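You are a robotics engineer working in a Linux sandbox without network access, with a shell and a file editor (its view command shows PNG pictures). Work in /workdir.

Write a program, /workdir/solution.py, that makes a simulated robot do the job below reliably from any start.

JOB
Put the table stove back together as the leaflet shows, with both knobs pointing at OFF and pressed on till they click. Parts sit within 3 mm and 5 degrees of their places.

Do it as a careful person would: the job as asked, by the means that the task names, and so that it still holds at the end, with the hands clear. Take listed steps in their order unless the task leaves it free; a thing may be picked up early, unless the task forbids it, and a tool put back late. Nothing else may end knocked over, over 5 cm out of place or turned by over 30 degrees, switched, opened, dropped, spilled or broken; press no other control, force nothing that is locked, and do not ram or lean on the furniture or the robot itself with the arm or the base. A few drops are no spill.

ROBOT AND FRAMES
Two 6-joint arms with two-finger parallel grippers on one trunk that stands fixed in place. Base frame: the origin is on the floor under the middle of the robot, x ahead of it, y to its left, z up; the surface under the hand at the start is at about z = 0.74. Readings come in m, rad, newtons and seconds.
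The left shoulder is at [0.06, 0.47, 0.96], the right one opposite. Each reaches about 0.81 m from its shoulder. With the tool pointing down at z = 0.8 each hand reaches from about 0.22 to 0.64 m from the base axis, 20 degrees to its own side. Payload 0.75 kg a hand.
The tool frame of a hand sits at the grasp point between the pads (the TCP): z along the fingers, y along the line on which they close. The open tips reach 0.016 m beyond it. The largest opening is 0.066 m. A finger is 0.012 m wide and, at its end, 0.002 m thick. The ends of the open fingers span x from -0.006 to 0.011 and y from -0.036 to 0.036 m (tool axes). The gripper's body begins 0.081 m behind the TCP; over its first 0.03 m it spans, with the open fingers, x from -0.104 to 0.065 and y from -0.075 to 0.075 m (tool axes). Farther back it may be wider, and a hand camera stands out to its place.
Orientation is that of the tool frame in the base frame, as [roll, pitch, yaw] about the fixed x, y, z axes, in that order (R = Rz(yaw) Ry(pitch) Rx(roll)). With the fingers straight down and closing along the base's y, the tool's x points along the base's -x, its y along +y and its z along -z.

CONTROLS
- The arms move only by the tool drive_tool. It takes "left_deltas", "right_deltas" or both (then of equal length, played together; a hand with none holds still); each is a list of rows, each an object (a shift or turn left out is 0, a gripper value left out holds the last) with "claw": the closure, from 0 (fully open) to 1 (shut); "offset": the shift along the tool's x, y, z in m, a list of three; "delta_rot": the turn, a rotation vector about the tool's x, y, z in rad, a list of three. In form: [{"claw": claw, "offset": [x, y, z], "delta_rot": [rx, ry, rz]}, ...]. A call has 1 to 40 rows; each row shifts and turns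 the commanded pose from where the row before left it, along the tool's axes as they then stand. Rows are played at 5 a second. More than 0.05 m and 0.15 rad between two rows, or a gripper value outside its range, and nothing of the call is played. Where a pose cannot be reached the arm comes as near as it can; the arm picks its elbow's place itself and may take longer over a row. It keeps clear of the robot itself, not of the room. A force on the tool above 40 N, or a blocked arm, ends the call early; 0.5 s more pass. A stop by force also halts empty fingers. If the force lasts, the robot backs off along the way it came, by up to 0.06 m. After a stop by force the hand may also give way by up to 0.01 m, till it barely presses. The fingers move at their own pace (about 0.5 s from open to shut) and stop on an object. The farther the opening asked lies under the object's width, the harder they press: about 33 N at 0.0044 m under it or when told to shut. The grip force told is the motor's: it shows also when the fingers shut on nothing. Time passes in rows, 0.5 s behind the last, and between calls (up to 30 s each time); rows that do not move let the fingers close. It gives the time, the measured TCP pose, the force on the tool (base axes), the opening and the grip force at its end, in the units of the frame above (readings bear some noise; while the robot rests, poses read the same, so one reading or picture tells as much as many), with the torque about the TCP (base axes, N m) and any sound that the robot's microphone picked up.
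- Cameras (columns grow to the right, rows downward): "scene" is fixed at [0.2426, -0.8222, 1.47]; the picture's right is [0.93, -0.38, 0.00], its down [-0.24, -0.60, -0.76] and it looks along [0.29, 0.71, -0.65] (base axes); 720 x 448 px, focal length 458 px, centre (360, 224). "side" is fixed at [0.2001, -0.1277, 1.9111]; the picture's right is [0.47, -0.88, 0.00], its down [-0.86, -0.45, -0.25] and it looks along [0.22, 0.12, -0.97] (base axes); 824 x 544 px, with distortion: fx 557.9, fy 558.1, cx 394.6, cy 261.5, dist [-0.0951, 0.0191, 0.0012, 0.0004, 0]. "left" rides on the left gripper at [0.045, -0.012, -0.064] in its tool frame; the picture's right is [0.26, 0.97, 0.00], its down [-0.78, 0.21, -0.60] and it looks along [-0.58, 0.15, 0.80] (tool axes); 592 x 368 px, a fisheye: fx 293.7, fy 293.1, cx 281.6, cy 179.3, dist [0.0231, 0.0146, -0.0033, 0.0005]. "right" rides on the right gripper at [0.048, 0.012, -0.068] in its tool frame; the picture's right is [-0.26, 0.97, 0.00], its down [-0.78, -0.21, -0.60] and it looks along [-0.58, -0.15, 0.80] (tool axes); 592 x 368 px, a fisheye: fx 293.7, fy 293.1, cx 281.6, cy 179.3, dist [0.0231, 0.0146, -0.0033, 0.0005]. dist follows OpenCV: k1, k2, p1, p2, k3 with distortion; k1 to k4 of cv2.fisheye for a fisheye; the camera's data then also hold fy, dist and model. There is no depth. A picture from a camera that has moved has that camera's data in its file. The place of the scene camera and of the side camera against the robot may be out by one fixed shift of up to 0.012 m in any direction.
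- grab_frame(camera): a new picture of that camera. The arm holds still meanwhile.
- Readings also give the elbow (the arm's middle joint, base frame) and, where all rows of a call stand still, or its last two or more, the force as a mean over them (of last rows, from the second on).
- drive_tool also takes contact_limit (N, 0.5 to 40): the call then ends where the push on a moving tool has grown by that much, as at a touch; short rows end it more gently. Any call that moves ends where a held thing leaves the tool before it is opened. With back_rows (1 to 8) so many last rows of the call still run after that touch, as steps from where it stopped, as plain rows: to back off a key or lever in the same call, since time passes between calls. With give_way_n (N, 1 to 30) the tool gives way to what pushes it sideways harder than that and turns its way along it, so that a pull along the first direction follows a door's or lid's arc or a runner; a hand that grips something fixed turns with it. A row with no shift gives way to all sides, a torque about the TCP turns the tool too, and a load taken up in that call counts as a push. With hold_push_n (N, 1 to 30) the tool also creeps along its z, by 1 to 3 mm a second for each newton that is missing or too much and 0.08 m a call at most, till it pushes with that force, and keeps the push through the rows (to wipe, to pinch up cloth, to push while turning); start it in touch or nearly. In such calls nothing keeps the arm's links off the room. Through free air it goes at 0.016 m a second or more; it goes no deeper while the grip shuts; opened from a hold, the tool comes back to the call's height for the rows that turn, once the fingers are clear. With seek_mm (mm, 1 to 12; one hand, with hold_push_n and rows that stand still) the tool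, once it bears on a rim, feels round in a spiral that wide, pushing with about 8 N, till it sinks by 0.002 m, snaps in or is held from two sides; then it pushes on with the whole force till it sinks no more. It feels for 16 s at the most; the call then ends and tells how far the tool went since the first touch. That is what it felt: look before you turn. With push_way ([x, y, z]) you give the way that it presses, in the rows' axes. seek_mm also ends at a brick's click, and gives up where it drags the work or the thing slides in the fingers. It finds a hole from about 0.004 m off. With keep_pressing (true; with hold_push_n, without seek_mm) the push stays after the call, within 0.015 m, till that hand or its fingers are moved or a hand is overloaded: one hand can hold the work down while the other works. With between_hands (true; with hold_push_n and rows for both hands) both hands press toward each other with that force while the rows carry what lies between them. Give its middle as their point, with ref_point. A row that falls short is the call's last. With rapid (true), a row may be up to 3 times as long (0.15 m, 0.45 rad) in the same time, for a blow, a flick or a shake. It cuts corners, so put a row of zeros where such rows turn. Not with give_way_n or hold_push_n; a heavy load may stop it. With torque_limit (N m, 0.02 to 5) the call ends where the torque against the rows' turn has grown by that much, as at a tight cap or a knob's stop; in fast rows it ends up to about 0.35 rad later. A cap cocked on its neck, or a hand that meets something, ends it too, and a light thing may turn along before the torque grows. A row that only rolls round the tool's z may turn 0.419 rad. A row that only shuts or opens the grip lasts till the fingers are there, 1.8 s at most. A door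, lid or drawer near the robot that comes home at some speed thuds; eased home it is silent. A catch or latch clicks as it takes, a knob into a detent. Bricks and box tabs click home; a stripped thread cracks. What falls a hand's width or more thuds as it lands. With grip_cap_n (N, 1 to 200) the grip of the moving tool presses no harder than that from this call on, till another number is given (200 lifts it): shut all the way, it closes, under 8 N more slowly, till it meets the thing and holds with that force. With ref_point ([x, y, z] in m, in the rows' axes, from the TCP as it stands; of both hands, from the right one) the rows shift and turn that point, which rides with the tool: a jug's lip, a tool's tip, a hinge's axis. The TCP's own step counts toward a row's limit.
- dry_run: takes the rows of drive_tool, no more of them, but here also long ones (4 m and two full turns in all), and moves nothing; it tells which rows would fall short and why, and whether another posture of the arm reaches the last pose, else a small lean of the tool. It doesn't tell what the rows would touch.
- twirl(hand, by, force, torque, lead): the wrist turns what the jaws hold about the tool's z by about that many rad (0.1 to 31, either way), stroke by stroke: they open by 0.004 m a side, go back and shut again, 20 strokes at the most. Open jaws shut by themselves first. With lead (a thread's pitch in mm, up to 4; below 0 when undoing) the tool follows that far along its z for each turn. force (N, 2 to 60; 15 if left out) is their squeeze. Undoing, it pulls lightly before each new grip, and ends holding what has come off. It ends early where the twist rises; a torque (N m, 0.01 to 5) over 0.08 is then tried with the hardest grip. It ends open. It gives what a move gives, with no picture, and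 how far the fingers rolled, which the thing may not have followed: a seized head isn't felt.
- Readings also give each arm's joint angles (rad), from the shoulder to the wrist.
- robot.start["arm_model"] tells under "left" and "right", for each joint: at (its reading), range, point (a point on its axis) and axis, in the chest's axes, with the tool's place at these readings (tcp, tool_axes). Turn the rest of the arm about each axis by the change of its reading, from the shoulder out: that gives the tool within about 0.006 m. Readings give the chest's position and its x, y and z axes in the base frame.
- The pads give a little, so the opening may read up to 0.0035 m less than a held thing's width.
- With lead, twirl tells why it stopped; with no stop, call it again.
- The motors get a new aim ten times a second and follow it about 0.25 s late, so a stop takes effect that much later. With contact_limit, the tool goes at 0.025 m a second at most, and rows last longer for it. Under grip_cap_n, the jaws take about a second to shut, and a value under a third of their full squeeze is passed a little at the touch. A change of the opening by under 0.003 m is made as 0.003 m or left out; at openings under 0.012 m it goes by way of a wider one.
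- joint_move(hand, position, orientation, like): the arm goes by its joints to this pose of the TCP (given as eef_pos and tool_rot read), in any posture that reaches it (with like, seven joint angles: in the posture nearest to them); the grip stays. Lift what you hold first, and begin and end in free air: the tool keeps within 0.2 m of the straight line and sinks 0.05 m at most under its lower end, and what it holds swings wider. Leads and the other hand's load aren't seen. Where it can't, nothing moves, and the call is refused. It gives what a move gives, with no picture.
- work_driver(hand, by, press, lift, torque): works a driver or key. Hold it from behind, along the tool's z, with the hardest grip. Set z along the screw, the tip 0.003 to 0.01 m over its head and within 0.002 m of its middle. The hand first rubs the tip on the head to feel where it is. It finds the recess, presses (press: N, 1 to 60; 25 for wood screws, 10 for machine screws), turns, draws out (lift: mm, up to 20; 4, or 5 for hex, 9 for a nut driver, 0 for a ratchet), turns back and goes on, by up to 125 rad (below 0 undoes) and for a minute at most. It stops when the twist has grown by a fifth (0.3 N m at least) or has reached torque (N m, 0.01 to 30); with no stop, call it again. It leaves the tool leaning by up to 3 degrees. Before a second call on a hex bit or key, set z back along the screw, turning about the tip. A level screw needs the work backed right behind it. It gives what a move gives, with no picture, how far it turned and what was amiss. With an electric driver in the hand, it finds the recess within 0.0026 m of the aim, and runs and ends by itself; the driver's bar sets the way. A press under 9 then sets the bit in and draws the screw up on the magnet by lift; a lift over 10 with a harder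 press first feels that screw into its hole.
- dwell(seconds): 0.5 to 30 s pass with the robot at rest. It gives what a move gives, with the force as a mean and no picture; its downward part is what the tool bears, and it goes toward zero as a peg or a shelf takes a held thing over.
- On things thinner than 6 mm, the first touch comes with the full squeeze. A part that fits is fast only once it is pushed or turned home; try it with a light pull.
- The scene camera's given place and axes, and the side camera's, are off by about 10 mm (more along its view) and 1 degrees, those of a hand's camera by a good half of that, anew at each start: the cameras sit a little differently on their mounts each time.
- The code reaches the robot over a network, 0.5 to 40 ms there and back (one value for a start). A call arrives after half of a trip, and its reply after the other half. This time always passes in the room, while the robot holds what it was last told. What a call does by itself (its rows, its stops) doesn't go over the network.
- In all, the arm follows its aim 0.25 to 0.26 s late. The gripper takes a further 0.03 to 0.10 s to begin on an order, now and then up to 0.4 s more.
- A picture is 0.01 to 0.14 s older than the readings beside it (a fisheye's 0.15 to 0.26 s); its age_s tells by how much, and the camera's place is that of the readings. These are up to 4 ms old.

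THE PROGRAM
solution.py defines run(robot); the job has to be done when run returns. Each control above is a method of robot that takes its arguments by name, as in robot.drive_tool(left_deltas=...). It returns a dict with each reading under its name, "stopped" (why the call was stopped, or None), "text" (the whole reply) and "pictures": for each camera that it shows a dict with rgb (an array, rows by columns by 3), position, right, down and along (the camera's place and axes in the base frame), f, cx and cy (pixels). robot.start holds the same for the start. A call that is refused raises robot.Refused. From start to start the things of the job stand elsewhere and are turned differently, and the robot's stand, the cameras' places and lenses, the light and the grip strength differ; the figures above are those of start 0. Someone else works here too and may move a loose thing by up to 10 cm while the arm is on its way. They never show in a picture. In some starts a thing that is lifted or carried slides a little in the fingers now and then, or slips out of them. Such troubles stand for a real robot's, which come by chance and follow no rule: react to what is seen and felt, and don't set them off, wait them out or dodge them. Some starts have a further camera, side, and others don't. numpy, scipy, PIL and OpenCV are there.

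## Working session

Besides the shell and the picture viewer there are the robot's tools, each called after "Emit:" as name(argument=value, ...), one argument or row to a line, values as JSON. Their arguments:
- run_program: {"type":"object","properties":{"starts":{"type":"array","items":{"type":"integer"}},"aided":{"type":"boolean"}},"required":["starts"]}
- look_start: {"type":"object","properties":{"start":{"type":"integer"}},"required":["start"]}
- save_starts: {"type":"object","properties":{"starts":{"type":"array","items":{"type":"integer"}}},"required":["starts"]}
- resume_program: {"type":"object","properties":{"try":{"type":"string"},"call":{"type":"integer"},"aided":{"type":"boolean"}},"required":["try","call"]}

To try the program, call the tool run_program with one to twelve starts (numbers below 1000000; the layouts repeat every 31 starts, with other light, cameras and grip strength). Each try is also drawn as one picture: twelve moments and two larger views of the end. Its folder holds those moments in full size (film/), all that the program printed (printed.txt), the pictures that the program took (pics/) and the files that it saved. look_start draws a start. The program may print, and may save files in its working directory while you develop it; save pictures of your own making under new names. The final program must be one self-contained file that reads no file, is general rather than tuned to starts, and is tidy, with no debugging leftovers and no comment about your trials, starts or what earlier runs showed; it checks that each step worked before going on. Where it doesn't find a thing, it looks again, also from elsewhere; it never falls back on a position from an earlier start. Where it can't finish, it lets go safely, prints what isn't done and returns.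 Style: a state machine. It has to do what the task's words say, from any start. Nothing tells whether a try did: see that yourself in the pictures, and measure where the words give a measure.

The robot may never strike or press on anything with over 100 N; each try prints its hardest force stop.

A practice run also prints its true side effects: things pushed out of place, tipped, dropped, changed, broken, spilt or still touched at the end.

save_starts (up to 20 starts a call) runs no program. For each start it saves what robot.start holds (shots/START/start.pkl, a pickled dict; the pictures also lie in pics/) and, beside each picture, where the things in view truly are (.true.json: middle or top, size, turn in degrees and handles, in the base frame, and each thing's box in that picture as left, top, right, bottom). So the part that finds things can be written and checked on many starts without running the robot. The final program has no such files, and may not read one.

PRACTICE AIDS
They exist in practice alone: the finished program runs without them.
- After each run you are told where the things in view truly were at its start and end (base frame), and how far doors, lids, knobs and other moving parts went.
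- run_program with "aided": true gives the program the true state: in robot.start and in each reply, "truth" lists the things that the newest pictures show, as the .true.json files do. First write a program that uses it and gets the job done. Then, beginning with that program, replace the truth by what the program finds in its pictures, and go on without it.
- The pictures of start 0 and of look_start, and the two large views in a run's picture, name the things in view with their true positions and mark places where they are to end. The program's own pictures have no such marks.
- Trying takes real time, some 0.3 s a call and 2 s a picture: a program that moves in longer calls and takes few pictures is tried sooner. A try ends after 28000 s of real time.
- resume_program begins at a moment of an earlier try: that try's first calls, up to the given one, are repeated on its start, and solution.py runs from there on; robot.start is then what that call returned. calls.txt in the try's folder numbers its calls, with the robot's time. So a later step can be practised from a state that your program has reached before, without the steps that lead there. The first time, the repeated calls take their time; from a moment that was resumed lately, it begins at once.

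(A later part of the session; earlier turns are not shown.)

```bash
cd /workdir/dev; cat mk.sh; wc -l p*.py; cat p0_head.py; cat p5_arm.py
```

```text
#!/bin/bash
# mk.sh dev | final [extra files]
cd /workdir/dev; M="p1_geom.py p2_shape.py p3_view.py p4_things.py p5_arm.py p6_room.py p7_find.py p8_job.py"
if [ "$1" = final ]; then cat p0_head.py $M | grep -v '#dbg$' > ../solution.py; else shift; cat $M hooks.py "$@" > ../solution.py; fi
python -m py_compile ../solution.py
   13 p0_head.py
  107 p1_geom.py
  118 p2_shape.py
  215 p3_view.py
   64 p4_old.py
  211 p4_things.py
  193 p5_arm.py
   81 p6_old.py
  201 p6_room.py
  165 p7_find.py
  528 p8_job.py
 1896 total
"""Puts the table stove together: drip bowls, burners, caps, pan supports, and last the knobs, pointing at OFF.

The hands' cameras find everything, by fitting the known outlines of stove and parts to the edges in their
pictures. The stove also serves to calibrate both arms. Each part is looked at before it is taken, in the
fingers, and in its seat; a step that did not work is done again. The states are the methods of Job:

    calibrate > survey > choose > (find >) approach > take > carry > lay_bowl or set_down (> press)
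    > let_go > withdraw (> check_bowl > push_bowl) > choose > ... > inspect > finish

A wedged bowl leads to slide_bowl, a stove that may have moved to check_stove, and a hindered move or a lost
grip to recover, put_back and let_down.
"""



# ---------------------------------------------------------------------------
# The arms
# ---------------------------------------------------------------------------

SHOULDERS = {'left': np.array([0.06, 0.47, 0.96]), 'right': np.array([0.06, -0.47, 0.96])}
UPPER_ARM, FOREARM, HAND = np.array([0.06, 0.0, 0.3]), 0.3, 0.1997
FULL_OPENING = 0.066
JOINT_LOW = np.array([-2.9, -1.7, 0.3, -2.9, 0.12, -2.9])
JOINT_HIGH = np.array([2.9, 1.21, 2.7, 2.9, 2.1, 2.9])
# Friction: the idle way of a joint's command when it reverses, and the least jump that the joint makes.
JOINT_PLAY = np.array([9, 21, 9, 1, 0, 6]) * 0.001
JOINT_JUMP = np.array([2.5, 4, 6, 7, 7, 9]) * 0.001
# Joint zeros, shift and tilt of the arm's foot, shift and turn of the hand: how far each may be out.
ERROR_SIZES = np.array([0.025, 0.02, 0.02, 0.05, 0.04, 0.05] + [0.006] * 3 + [0.007] * 2 + [0.001] * 3 + [0.003] * 3)


def forward(joints):
    """The tool's pose, from the shoulder."""
    upper = rot_z(joints[0]) @ rot_y(joints[1])
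    lower = upper @ rot_y(joints[2])
    axes = lower @ rot_z(joints[3]) @ rot_y(joints[4]) @ rot_z(joints[5])
    return pose(upper @ UPPER_ARM + FOREARM * lower[:, 2] + HAND * axes[:, 2], axes)


def backward(frames):
    """The joint angles for tool poses, from the shoulder. Out of reach, the elbow is straight."""
    axes = frames[..., :3, :3]
    x, y, z = np.moveaxis(frames[..., :3, 3] - HAND * axes[..., 2], -1, 0)
    upper, crook = norm(UPPER_ARM), math.atan2(UPPER_ARM[0], UPPER_ARM[2])
    bend = np.arccos(np.clip((x * x + y * y + z * z - upper ** 2 - FOREARM ** 2) / (2 * upper * FOREARM), -1, 1))
    rise = np.arctan2(np.hypot(x, y), z) - np.arctan2(FOREARM * np.sin(bend), upper + FOREARM * np.cos(bend))
    turn, pitch = np.arctan2(y, x), rise + bend
    along = np.stack([np.cos(turn) * np.sin(pitch), np.sin(turn) * np.sin(pitch), np.cos(pitch)], -1)
    across = np.stack([-np.sin(turn), np.cos(turn), 0 * turn], -1)
    wrist = np.stack([np.cross(across, along), across, along], -2) @ axes
    return np.stack([turn, rise - crook, bend + crook, np.arctan2(wrist[..., 1, 2], wrist[..., 0, 2]),
                     np.arccos(np.clip(wrist[..., 2, 2], -1, 1)), np.arctan2(wrist[..., 2, 1], -wrist[..., 2, 0])], -1)


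class Arm:
    """One arm. Its readings are corrected by the fitted errors, and its commands lead by the joints' friction."""

    def __init__(self, robot, name):
        self.robot, self.name, self.sounds = robot, name, ''
        self.set_errors(np.zeros(len(ERROR_SIZES)))
        self.read(robot.start)
        self.command = self.joints.copy()
        self.ways = np.zeros(6)
        self.home = pose([0.3, SHOULDERS[name][1], 1.03], tool_axes(0))
        camera = View(robot.start['pictures'][name], self.opening).camera
        self.told_mount = self.mount = inverse(forward(self.joints)) @ shifted(camera, -SHOULDERS[name])

    def set_errors(self, errors):
        self.errors = errors
        self.foot = pose(SHOULDERS[self.name] + errors[6:9], rot([*errors[9:11], 0]))
        self.hand = nudged(np.eye(4), errors[11:])

    def tool_at(self, joints):
        return self.foot @ forward(joints + self.errors[:6]) @ self.hand

    def joints_for(self, tools):
        return backward(inverse(self.foot) @ tools @ inverse(self.hand)) - self.errors[:6]

    def freedom(self, tools):
        """How far the joints stay from their limits, from a straight elbow and from a straight wrist."""
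        joints = self.joints_for(tools)
        return np.minimum(joints - JOINT_LOW - np.maximum(-self.errors[:6], 0), JOINT_HIGH - joints).min(-1)

    def wrist(self, tool):
        """The wrist's place, from the shoulder."""
        return apply(tool, [0, 0, -HAND]) - self.foot[:3, 3]

    def drawn_in(self, tool, reach):
        """The tool pose, shifted level till the wrist is within that reach of the shoulder."""
        x, y, z = self.wrist(tool)
        return shifted(tool, min(math.sqrt(max(reach ** 2 - z ** 2, 0)) / math.hypot(x, y) - 1, 0) * np.array([x, y, 0]))

    @property
    def tool(self):
        return self.tool_at(self.joints)

    def read(self, reply):
        axes = Rotation.from_euler('xyz', reply[self.name + '_tool_rot']).as_matrix()
        self.joints = backward(pose(np.array(reply[self.name + '_eef_pos']) - SHOULDERS[self.name], axes))
        self.opening = reply[self.name + '_grip_width']
        self.squeeze = reply[self.name + '_gripper_force']
        self.force = np.array(reply[self.name + '_contact_force'])
        self.reply, self.sounds = reply, self.sounds + str(reply.get('heard') or '')

    def drive(self, rows, **options):
        self.read(self.robot.drive_tool(**{self.name + '_deltas': rows}, **options))
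        if self.reply['stopped']:
            self.command, self.ways = self.joints.copy(), np.zeros(6)
        return not self.reply['stopped']

    def follow(self, path, **options):
        """Passes through the joint angles of the path, one a row. Tells whether the arm went unhindered."""
        expected, rows = self.joints.copy(), []
        for joints in path:
            moves = abs(joints - expected) > 0.6 * JOINT_JUMP
            ways = np.where(moves, np.sign(joints - expected), self.ways)
            command = self.command + moves * (joints - expected) + (ways - self.ways) * JOINT_PLAY / 2
            command = np.clip(command, JOINT_LOW - 0.07, JOINT_HIGH + 0.01)
            step = difference(forward(self.command), forward(command))
            pieces = int(max(norm(step[:3]) / 0.049, norm(step[3:]) / 0.149)) + 1
            rows += [{'offset': (rot(-step[3:] * k / pieces) @ step[:3] / pieces).tolist(),
                      'delta_rot': (step[3:] / pieces).tolist()} for k in range(pieces)]
            self.command, self.ways, expected = command, ways, np.where(moves, joints, expected)
        rows.append({'offset': [0, 0, 0]})
        return all(self.drive(rows[first:first + 40], **options) for first in range(0, len(rows), 40))

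    def sweep(self, joints, **options):
        """Goes to the joint angles by the joints, with a soft start and a soft end."""
        start = self.joints
        tools = [forward(start + share * (joints - start)) for share in np.linspace(0, 1, 9)]
        steps = np.array([difference(a, b) for a, b in zip(tools, tools[1:])])
        count = 2 + int(8 * max(np.linalg.norm(steps[:, :3], axis=1).max() / 0.028,
                                np.linalg.norm(steps[:, 3:], axis=1).max() / 0.09, abs(joints - start).max() / 0.8))
        shares = (1 - np.cos(np.linspace(0, math.pi, count + 1)[1:])) / 2
        return self.follow(start + shares[:, None] * (joints - start), **options)

    def glide(self, target, pace=0.012, **options):
        """Goes to the pose in a straight line."""
        start = self.tool
        step = difference(start, target)
        count = 1 + int(max(norm(step[:3]), norm(step[3:]) * 0.2) / pace)
        tools = np.array([blend(start, target, (k + 1) / count) for k in range(count)])
        return self.freedom(tools).min() > -0.07 and self.follow(self.joints_for(tools), **options)

    def miss(self, target, point, joints):
        """How far a point of the tool lies from its target, and how far the tool is turned from it."""
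        tool = self.tool_at(joints)
        return np.concatenate([apply(target, point) - apply(tool, point), rotvec(target[:3, :3] @ tool[:3, :3].T)])

    def settle(self, target, point, slack, tries=10):
        """Corrects the pose in free air, by the joints whose jumps suit best, till it is within the slack."""
        for _ in range(tries):
            miss = self.miss(target, point, self.joints) / slack
            if norm(miss) < 1:
                return True
            gains = np.stack([miss - self.miss(target, point, self.joints + 1e-4 * e) / slack for e in np.eye(6)], 1) / 1e-4
            scatter = ((gains * JOINT_JUMP * 0.4) ** 2).sum(0)
            best, choice = miss @ miss, None
            for used in np.array(list(itertools.product((0, 1), repeat=6))[1:], bool):
                turns = np.zeros(6)
                turns[used] = np.linalg.solve(gains[:, used].T @ gains[:, used] + 100 * np.eye(used.sum()), gains[:, used].T @ miss)
                turns = np.sign(turns) * np.clip(abs(turns), JOINT_JUMP, 0.05)
                left = norm(miss - gains @ turns) ** 2 + scatter[used].sum()
                if left < best:
                    best, choice = left, turns
            if choice is None or not self.follow(self.joints + np.array([[0.6], [1]]) * choice):
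                break
        return norm(self.miss(target, point, self.joints) / slack) < 2

    def seek(self, force):
        """Presses straight down, feeling round for the hole."""
        down = -self.tool[2, :3]
        self.drive([{'offset': [0, 0, 0]}] * 3, hold_push_n=force, seek_mm=4, push_way=down.tolist())
        self.command, self.ways = self.joints.copy(), np.zeros(6)

    def grip(self, opening, **options):
        return self.drive([{'claw': min(max(1 - opening / FULL_OPENING, 0.0), 1.0)}], **options)

    def look(self):
        """A picture of the hand's camera, taken at rest."""
        self.read(self.robot.dwell(seconds=0.5))
        return self.view_of(self.robot.grab_frame(camera=self.name))

    def view_of(self, reply):
        view = View(reply['pictures'][self.name], self.opening)
        view.joints = backward(shifted(view.camera, -SHOULDERS[self.name]) @ inverse(self.told_mount))
        self.place_camera(view)
        return view

    def place_camera(self, view):
        view.camera = self.tool_at(view.joints) @ self.mount
        view.mask_fingers(self.mount)

    def find_mount(self, views):
        """Fits the camera's place on the hand to the fingers in the views."""
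        for view in views:
            view.camera, view.clear = np.eye(4), view.field
        told = inverse(self.told_mount)
        places = grid(told, span(0.012, 0.0015), span(0.012, 0.0015), span(0.02, 0.002))
        scores = sum(view.scan(Fingers.outline(view, told), places, 2) for view in views[:3])
        fits = [fit(views, Fingers, place, 0.006, 0.007, (6, 4, 3, 2, 2), told) for place in peaks(places, scores, 4, 0.003)]
        best = max(fits, key=lambda found: found.met, default=Fit(told))
        self.mount = inverse(best.place)
        for view in views:
            self.place_camera(view)
        return best.quality > 0.6
```

```bash
cd /workdir; awk 'length>120 {print FILENAME": "FNR": "length}' solution.py; ls
```

```text
solution.py: 421: 122
solution.py: 614: 123
solution.py: 663: 126
solution.py: 742: 121
solution.py: 807: 124
solution.py: 812: 132
solution.py: 852: 125
solution.py: 864: 121
solution.py: 872: 121
solution.py: 952: 125
solution.py: 967: 122
solution.py: 968: 130
solution.py: 983: 121
solution.py: 987: 122
solution.py: 1019: 131
solution.py: 1032: 130
solution.py: 1036: 121
solution.py: 1048: 133
solution.py: 1166: 124
solution.py: 1192: 124
solution.py: 1193: 129
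solution.py: 1262: 131
solution.py: 1323: 132
solution.py: 1332: 134
solution.py: 1388: 122
solution.py: 1433: 121
solution.py: 1467: 132
solution.py: 1492: 125
solution.py: 1641: 121
__pycache__
dev
pics
runs
shots
solution.py
start0
summ.py
summ.txt
summ2.py
```

```bash
cd /workdir/dev; cat p8_job.py
```

```text
# ---------------------------------------------------------------------------
# The job, as a state machine: each state is a method that returns the next
# ---------------------------------------------------------------------------

# Looks: the aim in the stove's frame (mm) on the left side, heading and lean (degrees), distance (mm)
CALIBRATION_LOOKS = [(-60, 60, -20, 0, 300), (-45, 80, -60, 20, 240), (-35, 80, 5, 30, 220), (-20, 110, -95, 25, 320),
                     (-110, 60, -10, 15, 340)]
SURVEY_LOOKS = [(-195, 50, -30, 5, 250), (-200, 170, 10, 0, 250), (-200, 290, -10, 0, 270), (-140, 420, 0, 0, 320),
                (70, 420, 0, 10, 310)]
STOVE_LOOKS = [(10, 120, -30, 15, 230), (-80, 45, -30, 15, 210)]
SLACK = np.array([0.9, 0.9, 1.5, 25, 25, 30]) * 0.001
NO_LOAD = np.zeros((0, 3))
MOST_TRIES, MOST_TROUBLES = 8, 40


class Hindered(Exception):
    """A move could not be made."""


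class Job:
    def __init__(self, robot):
        self.robot, self.room = robot, Room()
        self.arms = [Arm(robot, name) for name in SHOULDERS]
        self.part = self.plan = self.arm = None
        self.held = self.taken_at = self.target = None
        self.stove_doubted = self.stove_checked = False
        self.troubles = self.inspections = 0

    def run(self):
        state = self.calibrate
        while state:
            note(state.__name__, self.part)  #dbg
            try:
                state = state()
            except (Hindered, self.robot.Refused) as trouble:
                print(f'{self.part or "looking"}: {trouble}')
                note('  TROUBLE', trouble)  #dbg
                self.troubles += 1
                if state == self.finish:
                    return
                state = self.finish if self.troubles > MOST_TROUBLES else self.let_down if state == self.put_back else self.recover

    # -- Moving and looking

    def travel(self, arm, target):
        """Takes a hand to the target through free air, with the other hand at its home."""
        other = self.arms[1 - self.arms.index(arm)]
        if target is not arm.home and norm(other.tool[:3, 3] - other.home[:3, 3]) > 0.03:
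            self.travel(other, other.home)
        holding = arm is self.arm and self.held is not None
        route = self.room.route(arm, target, apply(inverse(self.held), self.part.kind.hull) if holding else NO_LOAD)
        if route is None:
            raise Hindered('no clear way')
        for joints in route:
            if abs(joints - arm.joints).max() > 0.04 and not arm.sweep(joints):
                raise Hindered(arm.reply['stopped'])
        self.glide(arm, target)

    @staticmethod
    def glide(arm, target, pace=0.012):
        if not arm.glide(target, pace):
            raise Hindered(arm.reply['stopped'] or 'out of reach')

    def look_at(self, arm, aim, heading, lean, distance):
        """A view of a point, or None where the arm cannot get one."""
        tool = self.room.gaze(arm, aim, heading, lean, distance)
        if tool is None:
            return None
        self.travel(arm, tool)
        return arm.look()

    def look_round(self, arm, looks, height):
        side = 1 if arm.name == 'left' else -1
        for x, y, heading, lean, distance in looks:
            aim = apply(self.room.stove, [x * MM, side * y * MM, height - STOVE_Z])
            view = self.look_at(arm, aim, side * heading * DEG, lean * DEG, distance * MM)
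            if view:
                yield view

    def nearest_arm(self, point):
        return min(self.arms, key=lambda arm: norm(point - SHOULDERS[arm.name]))

    def stove_shape(self):
        return stove_shape([part.side for part in self.room.parts if part.kind is BOWL and part.seated])

    def covers(self):
        return [(part.kind.shape, part.place) for part in self.room.parts if part.seated and part.kind is not BOWL]

    def offset_in(self, view, near):
        """By how much the view shows the stove, near a point, away from where it is known to be."""
        stove = self.room.stove
        view.covers += self.covers()
        found = fit([view], self.stove_shape(), stove, 0.0013, 0.004)
        offset = apply(found.place @ inverse(stove), near) - near
        note(f'  stove q{found.quality:.2f}/{found.met}', offset * 1000); keep(view, None, found.place, 'stove')  #dbg
        self.stove_doubted = found.quality < 0.6 or norm(offset) > 0.003
        return offset if found.quality > 0.55 else np.zeros(3)

    def adopt(self, fits, wanted):
        """Gives the best of the fits (kind, fit) to those of the wanted parts that have no place yet."""
        for kind, found in sorted(fits, key=lambda pair: -pair[1].score):
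            part = next((part for part in wanted if part.kind is kind and part.place is None), None)
            if part is None or found.score < 0.53 + 0.06 * sum(norm(found.place[:3, 3] - spot) < 0.02 for spot, _ in part.failures):
                continue
            rivals = [other for other in self.room.parts if overlap(kind, found.place, other)]
            if all(not other.seated and other not in wanted and other.score < found.score + 0.03 for other in rivals):
                for other in rivals:
                    other.place = None
                part.place, part.score = found.place, found.score
                note_fit(self, part, found, 'adopt')  #dbg
        for left, right in zip(self.room.parts[::2], self.room.parts[1::2]):
            if left.kind is right.kind and not left.seated and not right.seated:
                aside = [0 if part.place is None else apply(inverse(self.room.stove), part.place[:3, 3])[1] for part in (left, right)]
                if aside[0] < aside[1]:
                    left.place, right.place, left.score, right.score = right.place, left.place, right.score, left.score

    def holds(self):
        low, high = self.part.kind.widths
        return low < self.arm.opening < high

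    def look_at_load(self):
        """Measures how the part sits in the fingers, and gives the view."""
        kind, view, tool = self.part.kind, self.arm.look(), self.arm.tool
        if not self.holds():
            raise Hindered('it slipped out')
        found = fit_in_hand(view, kind, tool, self.held)
        note(f'  load w {self.arm.opening*1000:.1f} q{found.quality:.2f}/{found.met}', difference(inverse(self.held) @ pose(kind.middle), inverse(tool) @ found.place @ pose(kind.middle))[:5] * 1000, true_of(self, view, kind, found.place)); keep(view, kind, found.place, 'load')  #dbg
        if found.quality > 0.5:
            self.held = inverse(found.place) @ tool
        view.covers = [(kind.shape, tool @ inverse(self.held))]
        return view

    def lift_height(self):
        return 0.095 if self.part.kind is BOWL else 0.035

    # -- States

    def calibrate(self):
        """Finds the stove, and from pictures of it how far arms and cameras are from their readings."""
        shape, seen = stove_shape(), []

        def sight(arm, view, reach, turn):
            found = search_stove(view, shape, self.room.stove, reach, turn)
            note('  stove', arm.name, f'{found.quality:.2f}/{found.met}', quiet=True)  #dbg
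            if found.quality > 0.6 and found.met > 60:
                seen.append((arm, view.joints, inverse(view.camera) @ found.place, found.information))
                self.room.stove = calibrate(self.arms, seen, found.place if len(seen) == 1 else self.room.stove)

        views = {arm: [arm.view_of(self.robot.start)] for arm in self.arms}
        for arm in self.arms:
            arm.find_mount(views[arm])
            sight(arm, views[arm][0], 0.2, 15 * DEG)
        for arm in self.arms:
            for k, look in enumerate(CALIBRATION_LOOKS):
                arm.grip(0.033 if k in (0, 2) else FULL_OPENING)
                for view in self.look_round(arm, [look], STOVE_Z if seen else STOVE_Z + 0.08):
                    views[arm].append(view)
                    arm.find_mount(views[arm]) if k in (0, 4) else None
                    sight(arm, view, *((0.05, 7 * DEG) if seen else (0.2, 15 * DEG)))
        if min(sum(sighting[0] is arm for sighting in seen) for arm in self.arms) < 2:
            print('the stove was not found')
            return self.finish
        self.room.stove_known = True
        return self.survey

    def survey(self):
        """Finds the loose parts."""
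        views = [view for arm in reversed(self.arms) for view in self.look_round(arm, SURVEY_LOOKS, BOARD_Z)]
        stove, parts = self.room.stove, self.room.parts
        kinds = list({part.kind: None for part in parts})
        self.adopt([(kind, found) for kind in kinds for found in sightings(views, kind, stove, stove[:3, 3], 0.6)], parts)
        return self.choose

    def check_stove(self):
        """Finds the stove anew with a free hand's camera, in case it has been moved."""
        holding, shape, old = self.held is not None, self.stove_shape(), self.room.stove
        arm = next(arm for arm in self.arms if (arm is self.arm) != holding)
        arm.grip(FULL_OPENING)
        views = list(self.look_round(arm, CALIBRATION_LOOKS[2:], STOVE_Z))
        for view in views:
            view.covers = self.covers()
        guesses = [old] + [search_stove(view, shape, old, 0.11, 15 * DEG).place for view in views]
        stove = level_stove(views, shape, guesses)
        note('  stove now', difference(old, stove) * 1000)  #dbg
        self.stove_doubted, self.stove_checked = False, True
        if abs(apply(inverse(old) @ stove, STOVE_CORNERS) - STOVE_CORNERS).max() > 0.0035:
            self.room.move_stove(stove)
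            self.plan.goal = stove @ inverse(old) @ self.plan.goal
            if not holding:
                self.part.place, self.part.seated = None, False
        return self.carry if holding else self.choose

    def choose(self):
        """Takes up the first step of the leaflet that is not done."""
        self.part = next((part for part in self.room.parts if not (part.seated and part.centred)), None)
        if self.part is None:
            return self.inspect if self.inspections < 3 else self.finish
        self.part.tries += 1
        if self.part.seated:
            self.part.centred = self.part.tries > MOST_TRIES
            return self.check_bowl
        if self.part.tries > MOST_TRIES:
            return self.finish
        return self.find if self.part.place is None else self.approach

    def find(self):
        """Looks for the part: first where it was last seen, then all over the table."""
        part, stove = self.part, self.room.stove
        own = next(arm for arm in self.arms if arm.name == part.side)

        def looks():
            if part.last_seen is not None:
                arm = self.nearest_arm(part.last_seen)
                arm.grip(FULL_OPENING)
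                x, y, _ = part.last_seen - SHOULDERS[arm.name]
                for turn in (-35, 35):
                    yield self.look_at(arm, ground(stove, part.last_seen), math.atan2(y, x) + turn * DEG, 10 * DEG, 0.25)
            for arm in sorted(self.arms, key=lambda arm: arm is not own):
                arm.grip(FULL_OPENING)
                yield from self.look_round(arm, SURVEY_LOOKS, BOARD_Z)
                yield from self.look_round(arm, STOVE_LOOKS, STOVE_Z)

        views = []
        for view in filter(None, looks()):
            views.append(view)
            if len(views) >= 2:
                fits = sightings(views[-2:], part.kind, stove, stove[:3, 3], 0.6)
                fits.append(best_fit(views[-2:], part.kind.shape, [part.seat(stove)], 0.006, 0.002, (-0.002, 0.002)))
                self.adopt([(part.kind, found) for found in fits], [part])
                if part.place is not None:
                    part.seated = part.sits(stove) and (part.clicked or part.kind is not KNOB)
                    return self.choose if part.seated else self.approach
        return self.choose

    def approach(self):
        """Brings a hand before the part and looks at it from there, till plan and picture agree."""
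        part, near = self.part, None
        if part.kind is BOWL and norm((part.place - part.seat(self.room.stove))[:3, 3]) < 0.025:
            return self.slide_bowl
        for _ in range(4):
            part.last_seen = apply(part.place, part.kind.middle)
            self.plan = plan = self.room.plan(self.arms, part, near)
            if plan is None:
                note('  NO PLAN')  #dbg
                break
            arm, tool = plan.arm, plan.start @ plan.take
            note(f'  plan {arm.name} cost {plan.cost:.2f} lean {tilt_of(-tool)/DEG:.0f}>{tilt_of(-plan.goal@plan.give)/DEG:.0f} final {plan.final}')  #dbg
            if near is not None and arm is self.arm and (abs(difference(near, tool)) < [0.02] * 3 + [0.3] * 3).all():
                return self.take
            self.arm, near = arm, tool
            arm.grip(part.kind.opening)
            before = tool @ pose([0, 0, -0.035])
            self.travel(arm, shifted(before, max(apply(part.place, part.kind.hull)[:, 2].max() + 0.038 - before[2, 3], 0.012) * UP))
            found = closer_fit([arm.look()], part.kind, self.room.stove, part.place)
            note_fit(self, part, found, 'pre')  #dbg
            if not found.convincing:
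                part.failures.append((part.place[:3, 3], tool))
                break
            part.place = found.place
        part.place = None
        return self.choose

    def take(self):
        """Closes the fingers on the part and lifts it."""
        part, plan, arm = self.part, self.plan, self.arm
        tool = plan.start @ plan.take
        part.failures.append((part.place[:3, 3], tool))
        self.glide(arm, tool @ BACK)
        arm.settle(tool @ BACK, PAD, 1.4 * SLACK, 4)
        self.glide(arm, tool, 0.005)
        if norm(arm.miss(tool, PAD, arm.joints)[:3]) > 0.008:
            raise Hindered('the fingers met something')
        arm.settle(tool, PAD, 1.3 * SLACK, 5)
        miss = arm.miss(tool, PAD, arm.joints)[:3] * 1000  #dbg
        arm.grip(0)
        note(f'  closed {arm.opening*1000:.1f} {arm.squeeze:.0f}', miss)  #dbg
        if not self.holds():
            raise Hindered('the grip missed')
        part.failures.pop()
        step = difference(plan.take @ pose(PAD), inverse(plan.start) @ arm.tool @ pose(PAD))
        self.held = plan.hold if part.kind is BOWL else nudged(plan.hold @ pose(PAD), step * [1, 0, 1, 0, 1, 0]) @ pose(-PAD)
        self.taken_at, self.stove_checked, arm.sounds = arm.tool, False, ''
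        if part.kind is KNOB and part.sits(self.room.stove):
            return self.press
        part.place, part.clicked = None, False
        self.glide(arm, shifted(arm.tool, 0.012 * UP), 0.003)
        self.glide(arm, shifted(arm.tool, self.lift_height() * UP), 0.008)
        self.look_at_load()
        return self.carry

    def carry(self):
        """Carries the part to above its goal, and measures part and goal in one picture."""
        kind, plan, arm = self.part.kind, self.plan, self.arm
        tool = plan.goal @ (plan.give if kind is BOWL else self.held)
        lowest = apply(tool @ inverse(self.held), kind.hull)[:, 2].min()
        self.travel(arm, shifted(tool, (plan.mouth + 0.018 - lowest) * UP))
        self.target = shifted(plan.goal, self.offset_in(self.look_at_load(), plan.goal[:3, 3]))
        if self.stove_doubted and not self.stove_checked:
            return self.check_stove
        return self.lay_bowl if kind is BOWL else self.set_down

    def lay_bowl(self):
        """Lands the far edge of the hanging bowl behind the well, and lowers the near edge."""
        arm = self.arm
        tool = self.target @ self.plan.give
        hanging, pads = tool @ inverse(self.held), apply(tool, PAD)
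        level = pose(pads, swing(hanging[:3, 2], UP)) @ pose(-pads) @ hanging
        onward = unit((level[:3, 3] - pads) * [1, 1, 0])
        far, goal = BOWL.radius * onward - BOWL.seat * UP, self.target[:3, 3] - 0.002 * onward
        landing = shifted(tool, goal + far - apply(hanging @ inverse(level), level[:3, 3] + far))
        ending = shifted(tool, goal - level[:3, 3] + 0.018 * UP)
        self.glide(arm, shifted(landing, 0.008 * UP), 0.008)
        arm.settle(shifted(landing, 0.008 * UP), PAD, 2 * SLACK, 3)
        self.glide(arm, landing, 0.004)
        self.glide(arm, ending, 0.005)
        arm.settle(ending, PAD, 2 * SLACK, 2)
        note('  end miss', arm.miss(ending, PAD, arm.joints)[:3] * 1000, f'w {arm.opening*1000:.1f}', 'far', self.room.stove[:3, :3].T @ onward)  #dbg
        self.part.place, self.held = self.target, None
        o = f'  release F {arm.force}'  #dbg
        arm.grip(0.026)
        o += f' {arm.force}'  #dbg
        self.glide(arm, shifted(arm.tool, 0.002 * UP - 0.014 * onward), 0.003)
        note(o, arm.force)  #dbg
        return self.withdraw

    def set_down(self):
        """Lowers the part to its goal; where it stands on a rim, feels for the hole."""
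        kind, plan, arm = self.part.kind, self.plan, self.arm
        tool, foot = self.target @ self.held, inverse(self.held)[:3, 3]
        over = shifted(tool, (plan.mouth + 0.003 - plan.goal[2, 3]) * UP)
        self.glide(arm, over, 0.005)
        arm.settle(over, foot, SLACK)
        o = f'  down {arm.miss(over, foot, arm.joints)[:3]*1000}'  #dbg

        def height():
            return -arm.miss(tool, foot, arm.joints)[2]

        stalls = 0
        while height() > 0.0025 and stalls < 2:
            before = height()
            self.glide(arm, shifted(tool, max(before - 0.005, 0.0005) * UP), 0.002)
            stalls = stalls + 1 if before - height() < 0.001 else 0
            m = arm.miss(tool, foot, arm.joints) * -1000; o += f' ({m[0]:.1f},{m[1]:.1f},{m[2]:.1f})F{arm.force[2]:.0f}'  #dbg
        note(o)  #dbg
        standing = 0.008 if kind is KNOB else 0.0045
        if height() > standing and plan.final and kind is not SUPPORT:
            arm.seek(8)
            note('  sought', arm.miss(tool, foot, arm.joints)[:3] * -1000, arm.force)  #dbg
        if not self.holds():
            raise Hindered('it slipped out')
        if height() > standing:
            self.glide(arm, shifted(arm.tool, 0.015 * UP), 0.004)
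            self.part.tries += 1
            return self.carry if self.part.tries % 4 else self.put_back
        if kind is KNOB and plan.final:
            return self.press
        arm.settle(shifted(tool, (max(height(), 0) + 0.0005) * UP), foot, SLACK * [1, 1, 1.3, 1, 1, 1], 6)
        note('  rest', arm.miss(tool, foot, arm.joints)[:3] * -1000)  #dbg
        return self.let_go

    def press(self):
        """Presses the knob on till it clicks."""
        arm, part, strain = self.arm, self.part, 0
        while True:
            part.clicked |= 'snap' in arm.sounds or 'click' in arm.sounds
            if part.clicked or strain > 0.045 or arm.force[2] > 31:
                break
            before = arm.tool
            self.glide(arm, shifted(before, -0.004 * UP), 0.003)
            strain += max(0.004 - (before[2, 3] - arm.tool[2, 3]), 0.001)
        note('  press', arm.force, f'{strain * 1000:.0f}', part.clicked)  #dbg
        self.glide(arm, shifted(arm.tool, strain * UP), 0.004)
        return self.let_go

    def let_go(self):
        self.part.place, self.held = self.arm.tool @ inverse(self.held), None
        self.arm.grip(self.part.kind.opening)
        return self.withdraw

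    def withdraw(self):
        """Draws the hand back, and sees whether the part sits in its place."""
        part, stove, arm = self.part, self.room.stove, self.arm
        part.last_seen = part.place[:3, 3]
        self.glide(arm, shifted(arm.tool @ pose([0, 0, -0.012]), 0.008 * UP), 0.004)
        self.glide(arm, shifted(arm.tool @ pose([0, 0, -0.025]), 0.012 * UP), 0.008)
        arm.grip(FULL_OPENING)
        view = arm.look()
        guesses = [part.place, pose(part.seat(stove)[:3, 3], self.plan.goal[:3, :3])][:1 + self.plan.final]
        found = best_fit([view], part.kind.shape, guesses, 0.006, 0.0015, (-0.002, 0.002), 0.003, 0.05)
        view.covers = [(part.kind.shape, found.place)] * (part.kind is not BOWL)
        part.seated = part.kind is BOWL
        found.place = shifted(found.place, -self.offset_in(view, part.last_seen))
        note_after(self, view, found)  #dbg
        part.place, part.score = found.place if found.convincing else None, found.score
        strict = part.kind is SUPPORT and part.tries < 3
        part.seated = part.sits(stove, 0.0023 if strict else 0.0045) and (part.clicked or part.kind is not KNOB)
        if part.kind is BOWL and not part.seated:
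            part.place = None
        return self.check_stove if self.stove_doubted else self.choose

    def slide_bowl(self):
        """Presses on the raised side of a bowl that is wedged in its well, and slides it home."""
        part, seat = self.part, self.part.seat(self.room.stove)
        self.arm = arm = self.nearest_arm(seat[:3, 3])
        flange = 0.070 * unit((part.place - seat)[:3, 3] * [1, 1, 0]) + BOWL.height * UP
        end = seat[:3, 3] + flange
        tools = pokes(arm, end)
        tool = tools[self.room.hand_cost(arm, tools, part).argmin()]
        start = shifted(tool, part.place[:3, 3] + swing(UP, part.place[:3, 2]) @ flange - end)
        note('  slide', (part.place - seat)[:3, 3] * 1000, (start - tool)[:3, 3] * 1000, f'lean {tilt_of(-tool)/DEG:.0f}')  #dbg
        arm.grip(0)
        self.travel(arm, shifted(start, 0.03 * UP))
        self.glide(arm, shifted(start, 0.004 * UP), 0.006)
        arm.settle(shifted(start, 0.004 * UP), PAD, 2 * SLACK, 3)
        self.glide(arm, shifted(start, -0.005 * UP), 0.002)
        note('  slid', arm.miss(start, PAD, arm.joints)[:3] * -1000, arm.force)  #dbg
        self.glide(arm, shifted(tool, -0.002 * UP), 0.002)
        note('  slid', arm.miss(tool, PAD, arm.joints)[:3] * -1000, arm.force)  #dbg
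        self.glide(arm, shifted(arm.tool, 0.03 * UP), 0.006)
        part.place, part.last_seen = None, end - flange
        return self.choose

    def check_bowl(self):
        """The bowl has play in its well: sees whether it has to be pushed to the middle."""
        part, stove = self.part, self.room.stove
        jet = part.seat(stove)[:3, 3] - BOWL.seat * UP
        self.arm = arm = self.nearest_arm(jet)
        arm.grip(FULL_OPENING)
        x, y, _ = jet - SHOULDERS[arm.name]
        views = (self.look_at(arm, jet, math.atan2(y, x) + turn * DEG, 20 * DEG, 0.17) for turn in (0, 35, -35))
        offsets = (bowl_offset(view, part, stove) for view in views if view)
        offset = next((offset for offset in offsets if offset is not None), None)
        if offset is not None and norm(offset) > 0.0018 and len(part.pushes) < MOST_TRIES:
            push = self.room.push(arm, part, offset)
            if push:
                part.pushes.append(push)
                return self.push_bowl
        if offset is None or norm(offset) > 0.003:
            print(f'the {part} may lie off the middle of its well')
        part.centred = True
        return self.choose

    def push_bowl(self):
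        """Pushes the bowl from inside with the shut fingers: farther where a push fell short, less where it overshot."""
        part, arm = self.part, self.arm
        seat, (way, tool) = part.seat(self.room.stove), part.pushes[-1]
        aim = 0.0008 * sum(first @ second for (first, _), (second, _) in zip(part.pushes, part.pushes[1:])) - 0.0009
        arm.grip(0)
        self.travel(arm, shifted(tool, 0.03 * UP - 0.012 * way))
        self.glide(arm, shifted(tool, -0.012 * way), 0.008)
        arm.settle(shifted(tool, -0.009 * way), PAD, 2 * SLACK, 3)
        o = f'  pushing {aim * 1000:.1f}'  #dbg
        for step in range(8):
            short = aim - driven_to(arm.tool, seat, way)
            o += f' {driven_to(arm.tool, seat, way) * 1000:.1f}'  #dbg
            if short < 0.0011:
                break
            self.glide(arm, shifted(tool, (aim - 0.35 * min(short, 0.009) + 0.0004 * step) * way), 0.002)
        note(o, arm.miss(tool, PAD, arm.joints)[:3] * -1000)  #dbg
        self.glide(arm, shifted(tool, -0.012 * way), 0.005)
        self.glide(arm, shifted(tool, 0.03 * UP - 0.012 * way), 0.008)
        return self.check_bowl

    def recover(self):
        """After a hindered move or a lost grip: frees the hand, and has the part looked for anew."""
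        if self.held is not None and self.holds():
            return self.put_back
        if self.held is not None:
            self.part.last_seen, self.held = apply(self.arm.tool, PAD), None
        for arm in self.arms:
            if arm.tool[2, 3] < 0.9:
                if self.part and arm.opening > 0.0005:
                    arm.grip(max(arm.opening, self.part.kind.opening))
                arm.glide(shifted(arm.tool @ pose([0, 0, -0.02]), 0.03 * UP), 0.008)
        if self.part is None:
            return self.survey if self.room.stove_known else self.calibrate
        if not self.part.seated:
            self.part.place = None
        return self.choose

    def put_back(self):
        """Takes the part back to where it came from."""
        self.glide(self.arm, shifted(self.arm.tool, 0.02 * UP), 0.005)
        self.travel(self.arm, shifted(self.taken_at, self.lift_height() * UP))
        return self.let_down

    def let_down(self):
        """Lowers the part till it is borne, and opens the fingers."""
        arm = self.arm
        for _ in range(60):
            before = arm.tool
            if not arm.glide(shifted(before, -0.006 * UP), 0.004) or arm.force[2] > 9 or before[2, 3] < TABLE_Z + 0.02:
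                break
        self.part.last_seen, self.held = apply(arm.tool, PAD), None
        return self.recover

    def inspect(self):
        """Looks the stove over, and has whatever is no longer in its place done again."""
        self.inspections += 1
        for arm in self.arms:
            arm.grip(FULL_OPENING)
            views = list(self.look_round(arm, STOVE_LOOKS, STOVE_Z))
            for part in self.room.parts[4:]:
                shown = seeing(views, part.kind, part.place) if part.side == arm.name else []
                if shown:
                    found = best_fit(shown, part.kind.shape, [part.place], 0.004, 0.002, shift=0.003, turn=0.04)
                    note_fit(self, part, found, 'inspect')  #dbg
                    part.place = found.place if found.score > 0.25 else None
                    if not part.sits(self.room.stove, 0.006):
                        part.seated, part.place = False, None
        return self.finish if all(part.seated for part in self.room.parts) else self.choose

    def finish(self):
        """Tells what is not done, lets go, and takes the hands away."""
        for part in self.room.parts:
            if not part.seated:
                print(f'not done: the {part} is not in its place')
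        if self.held is not None:
            self.let_down()
            self.recover()
        for arm in self.arms:
            self.travel(arm, arm.home)


def run(robot):
    Job(robot).run()
```

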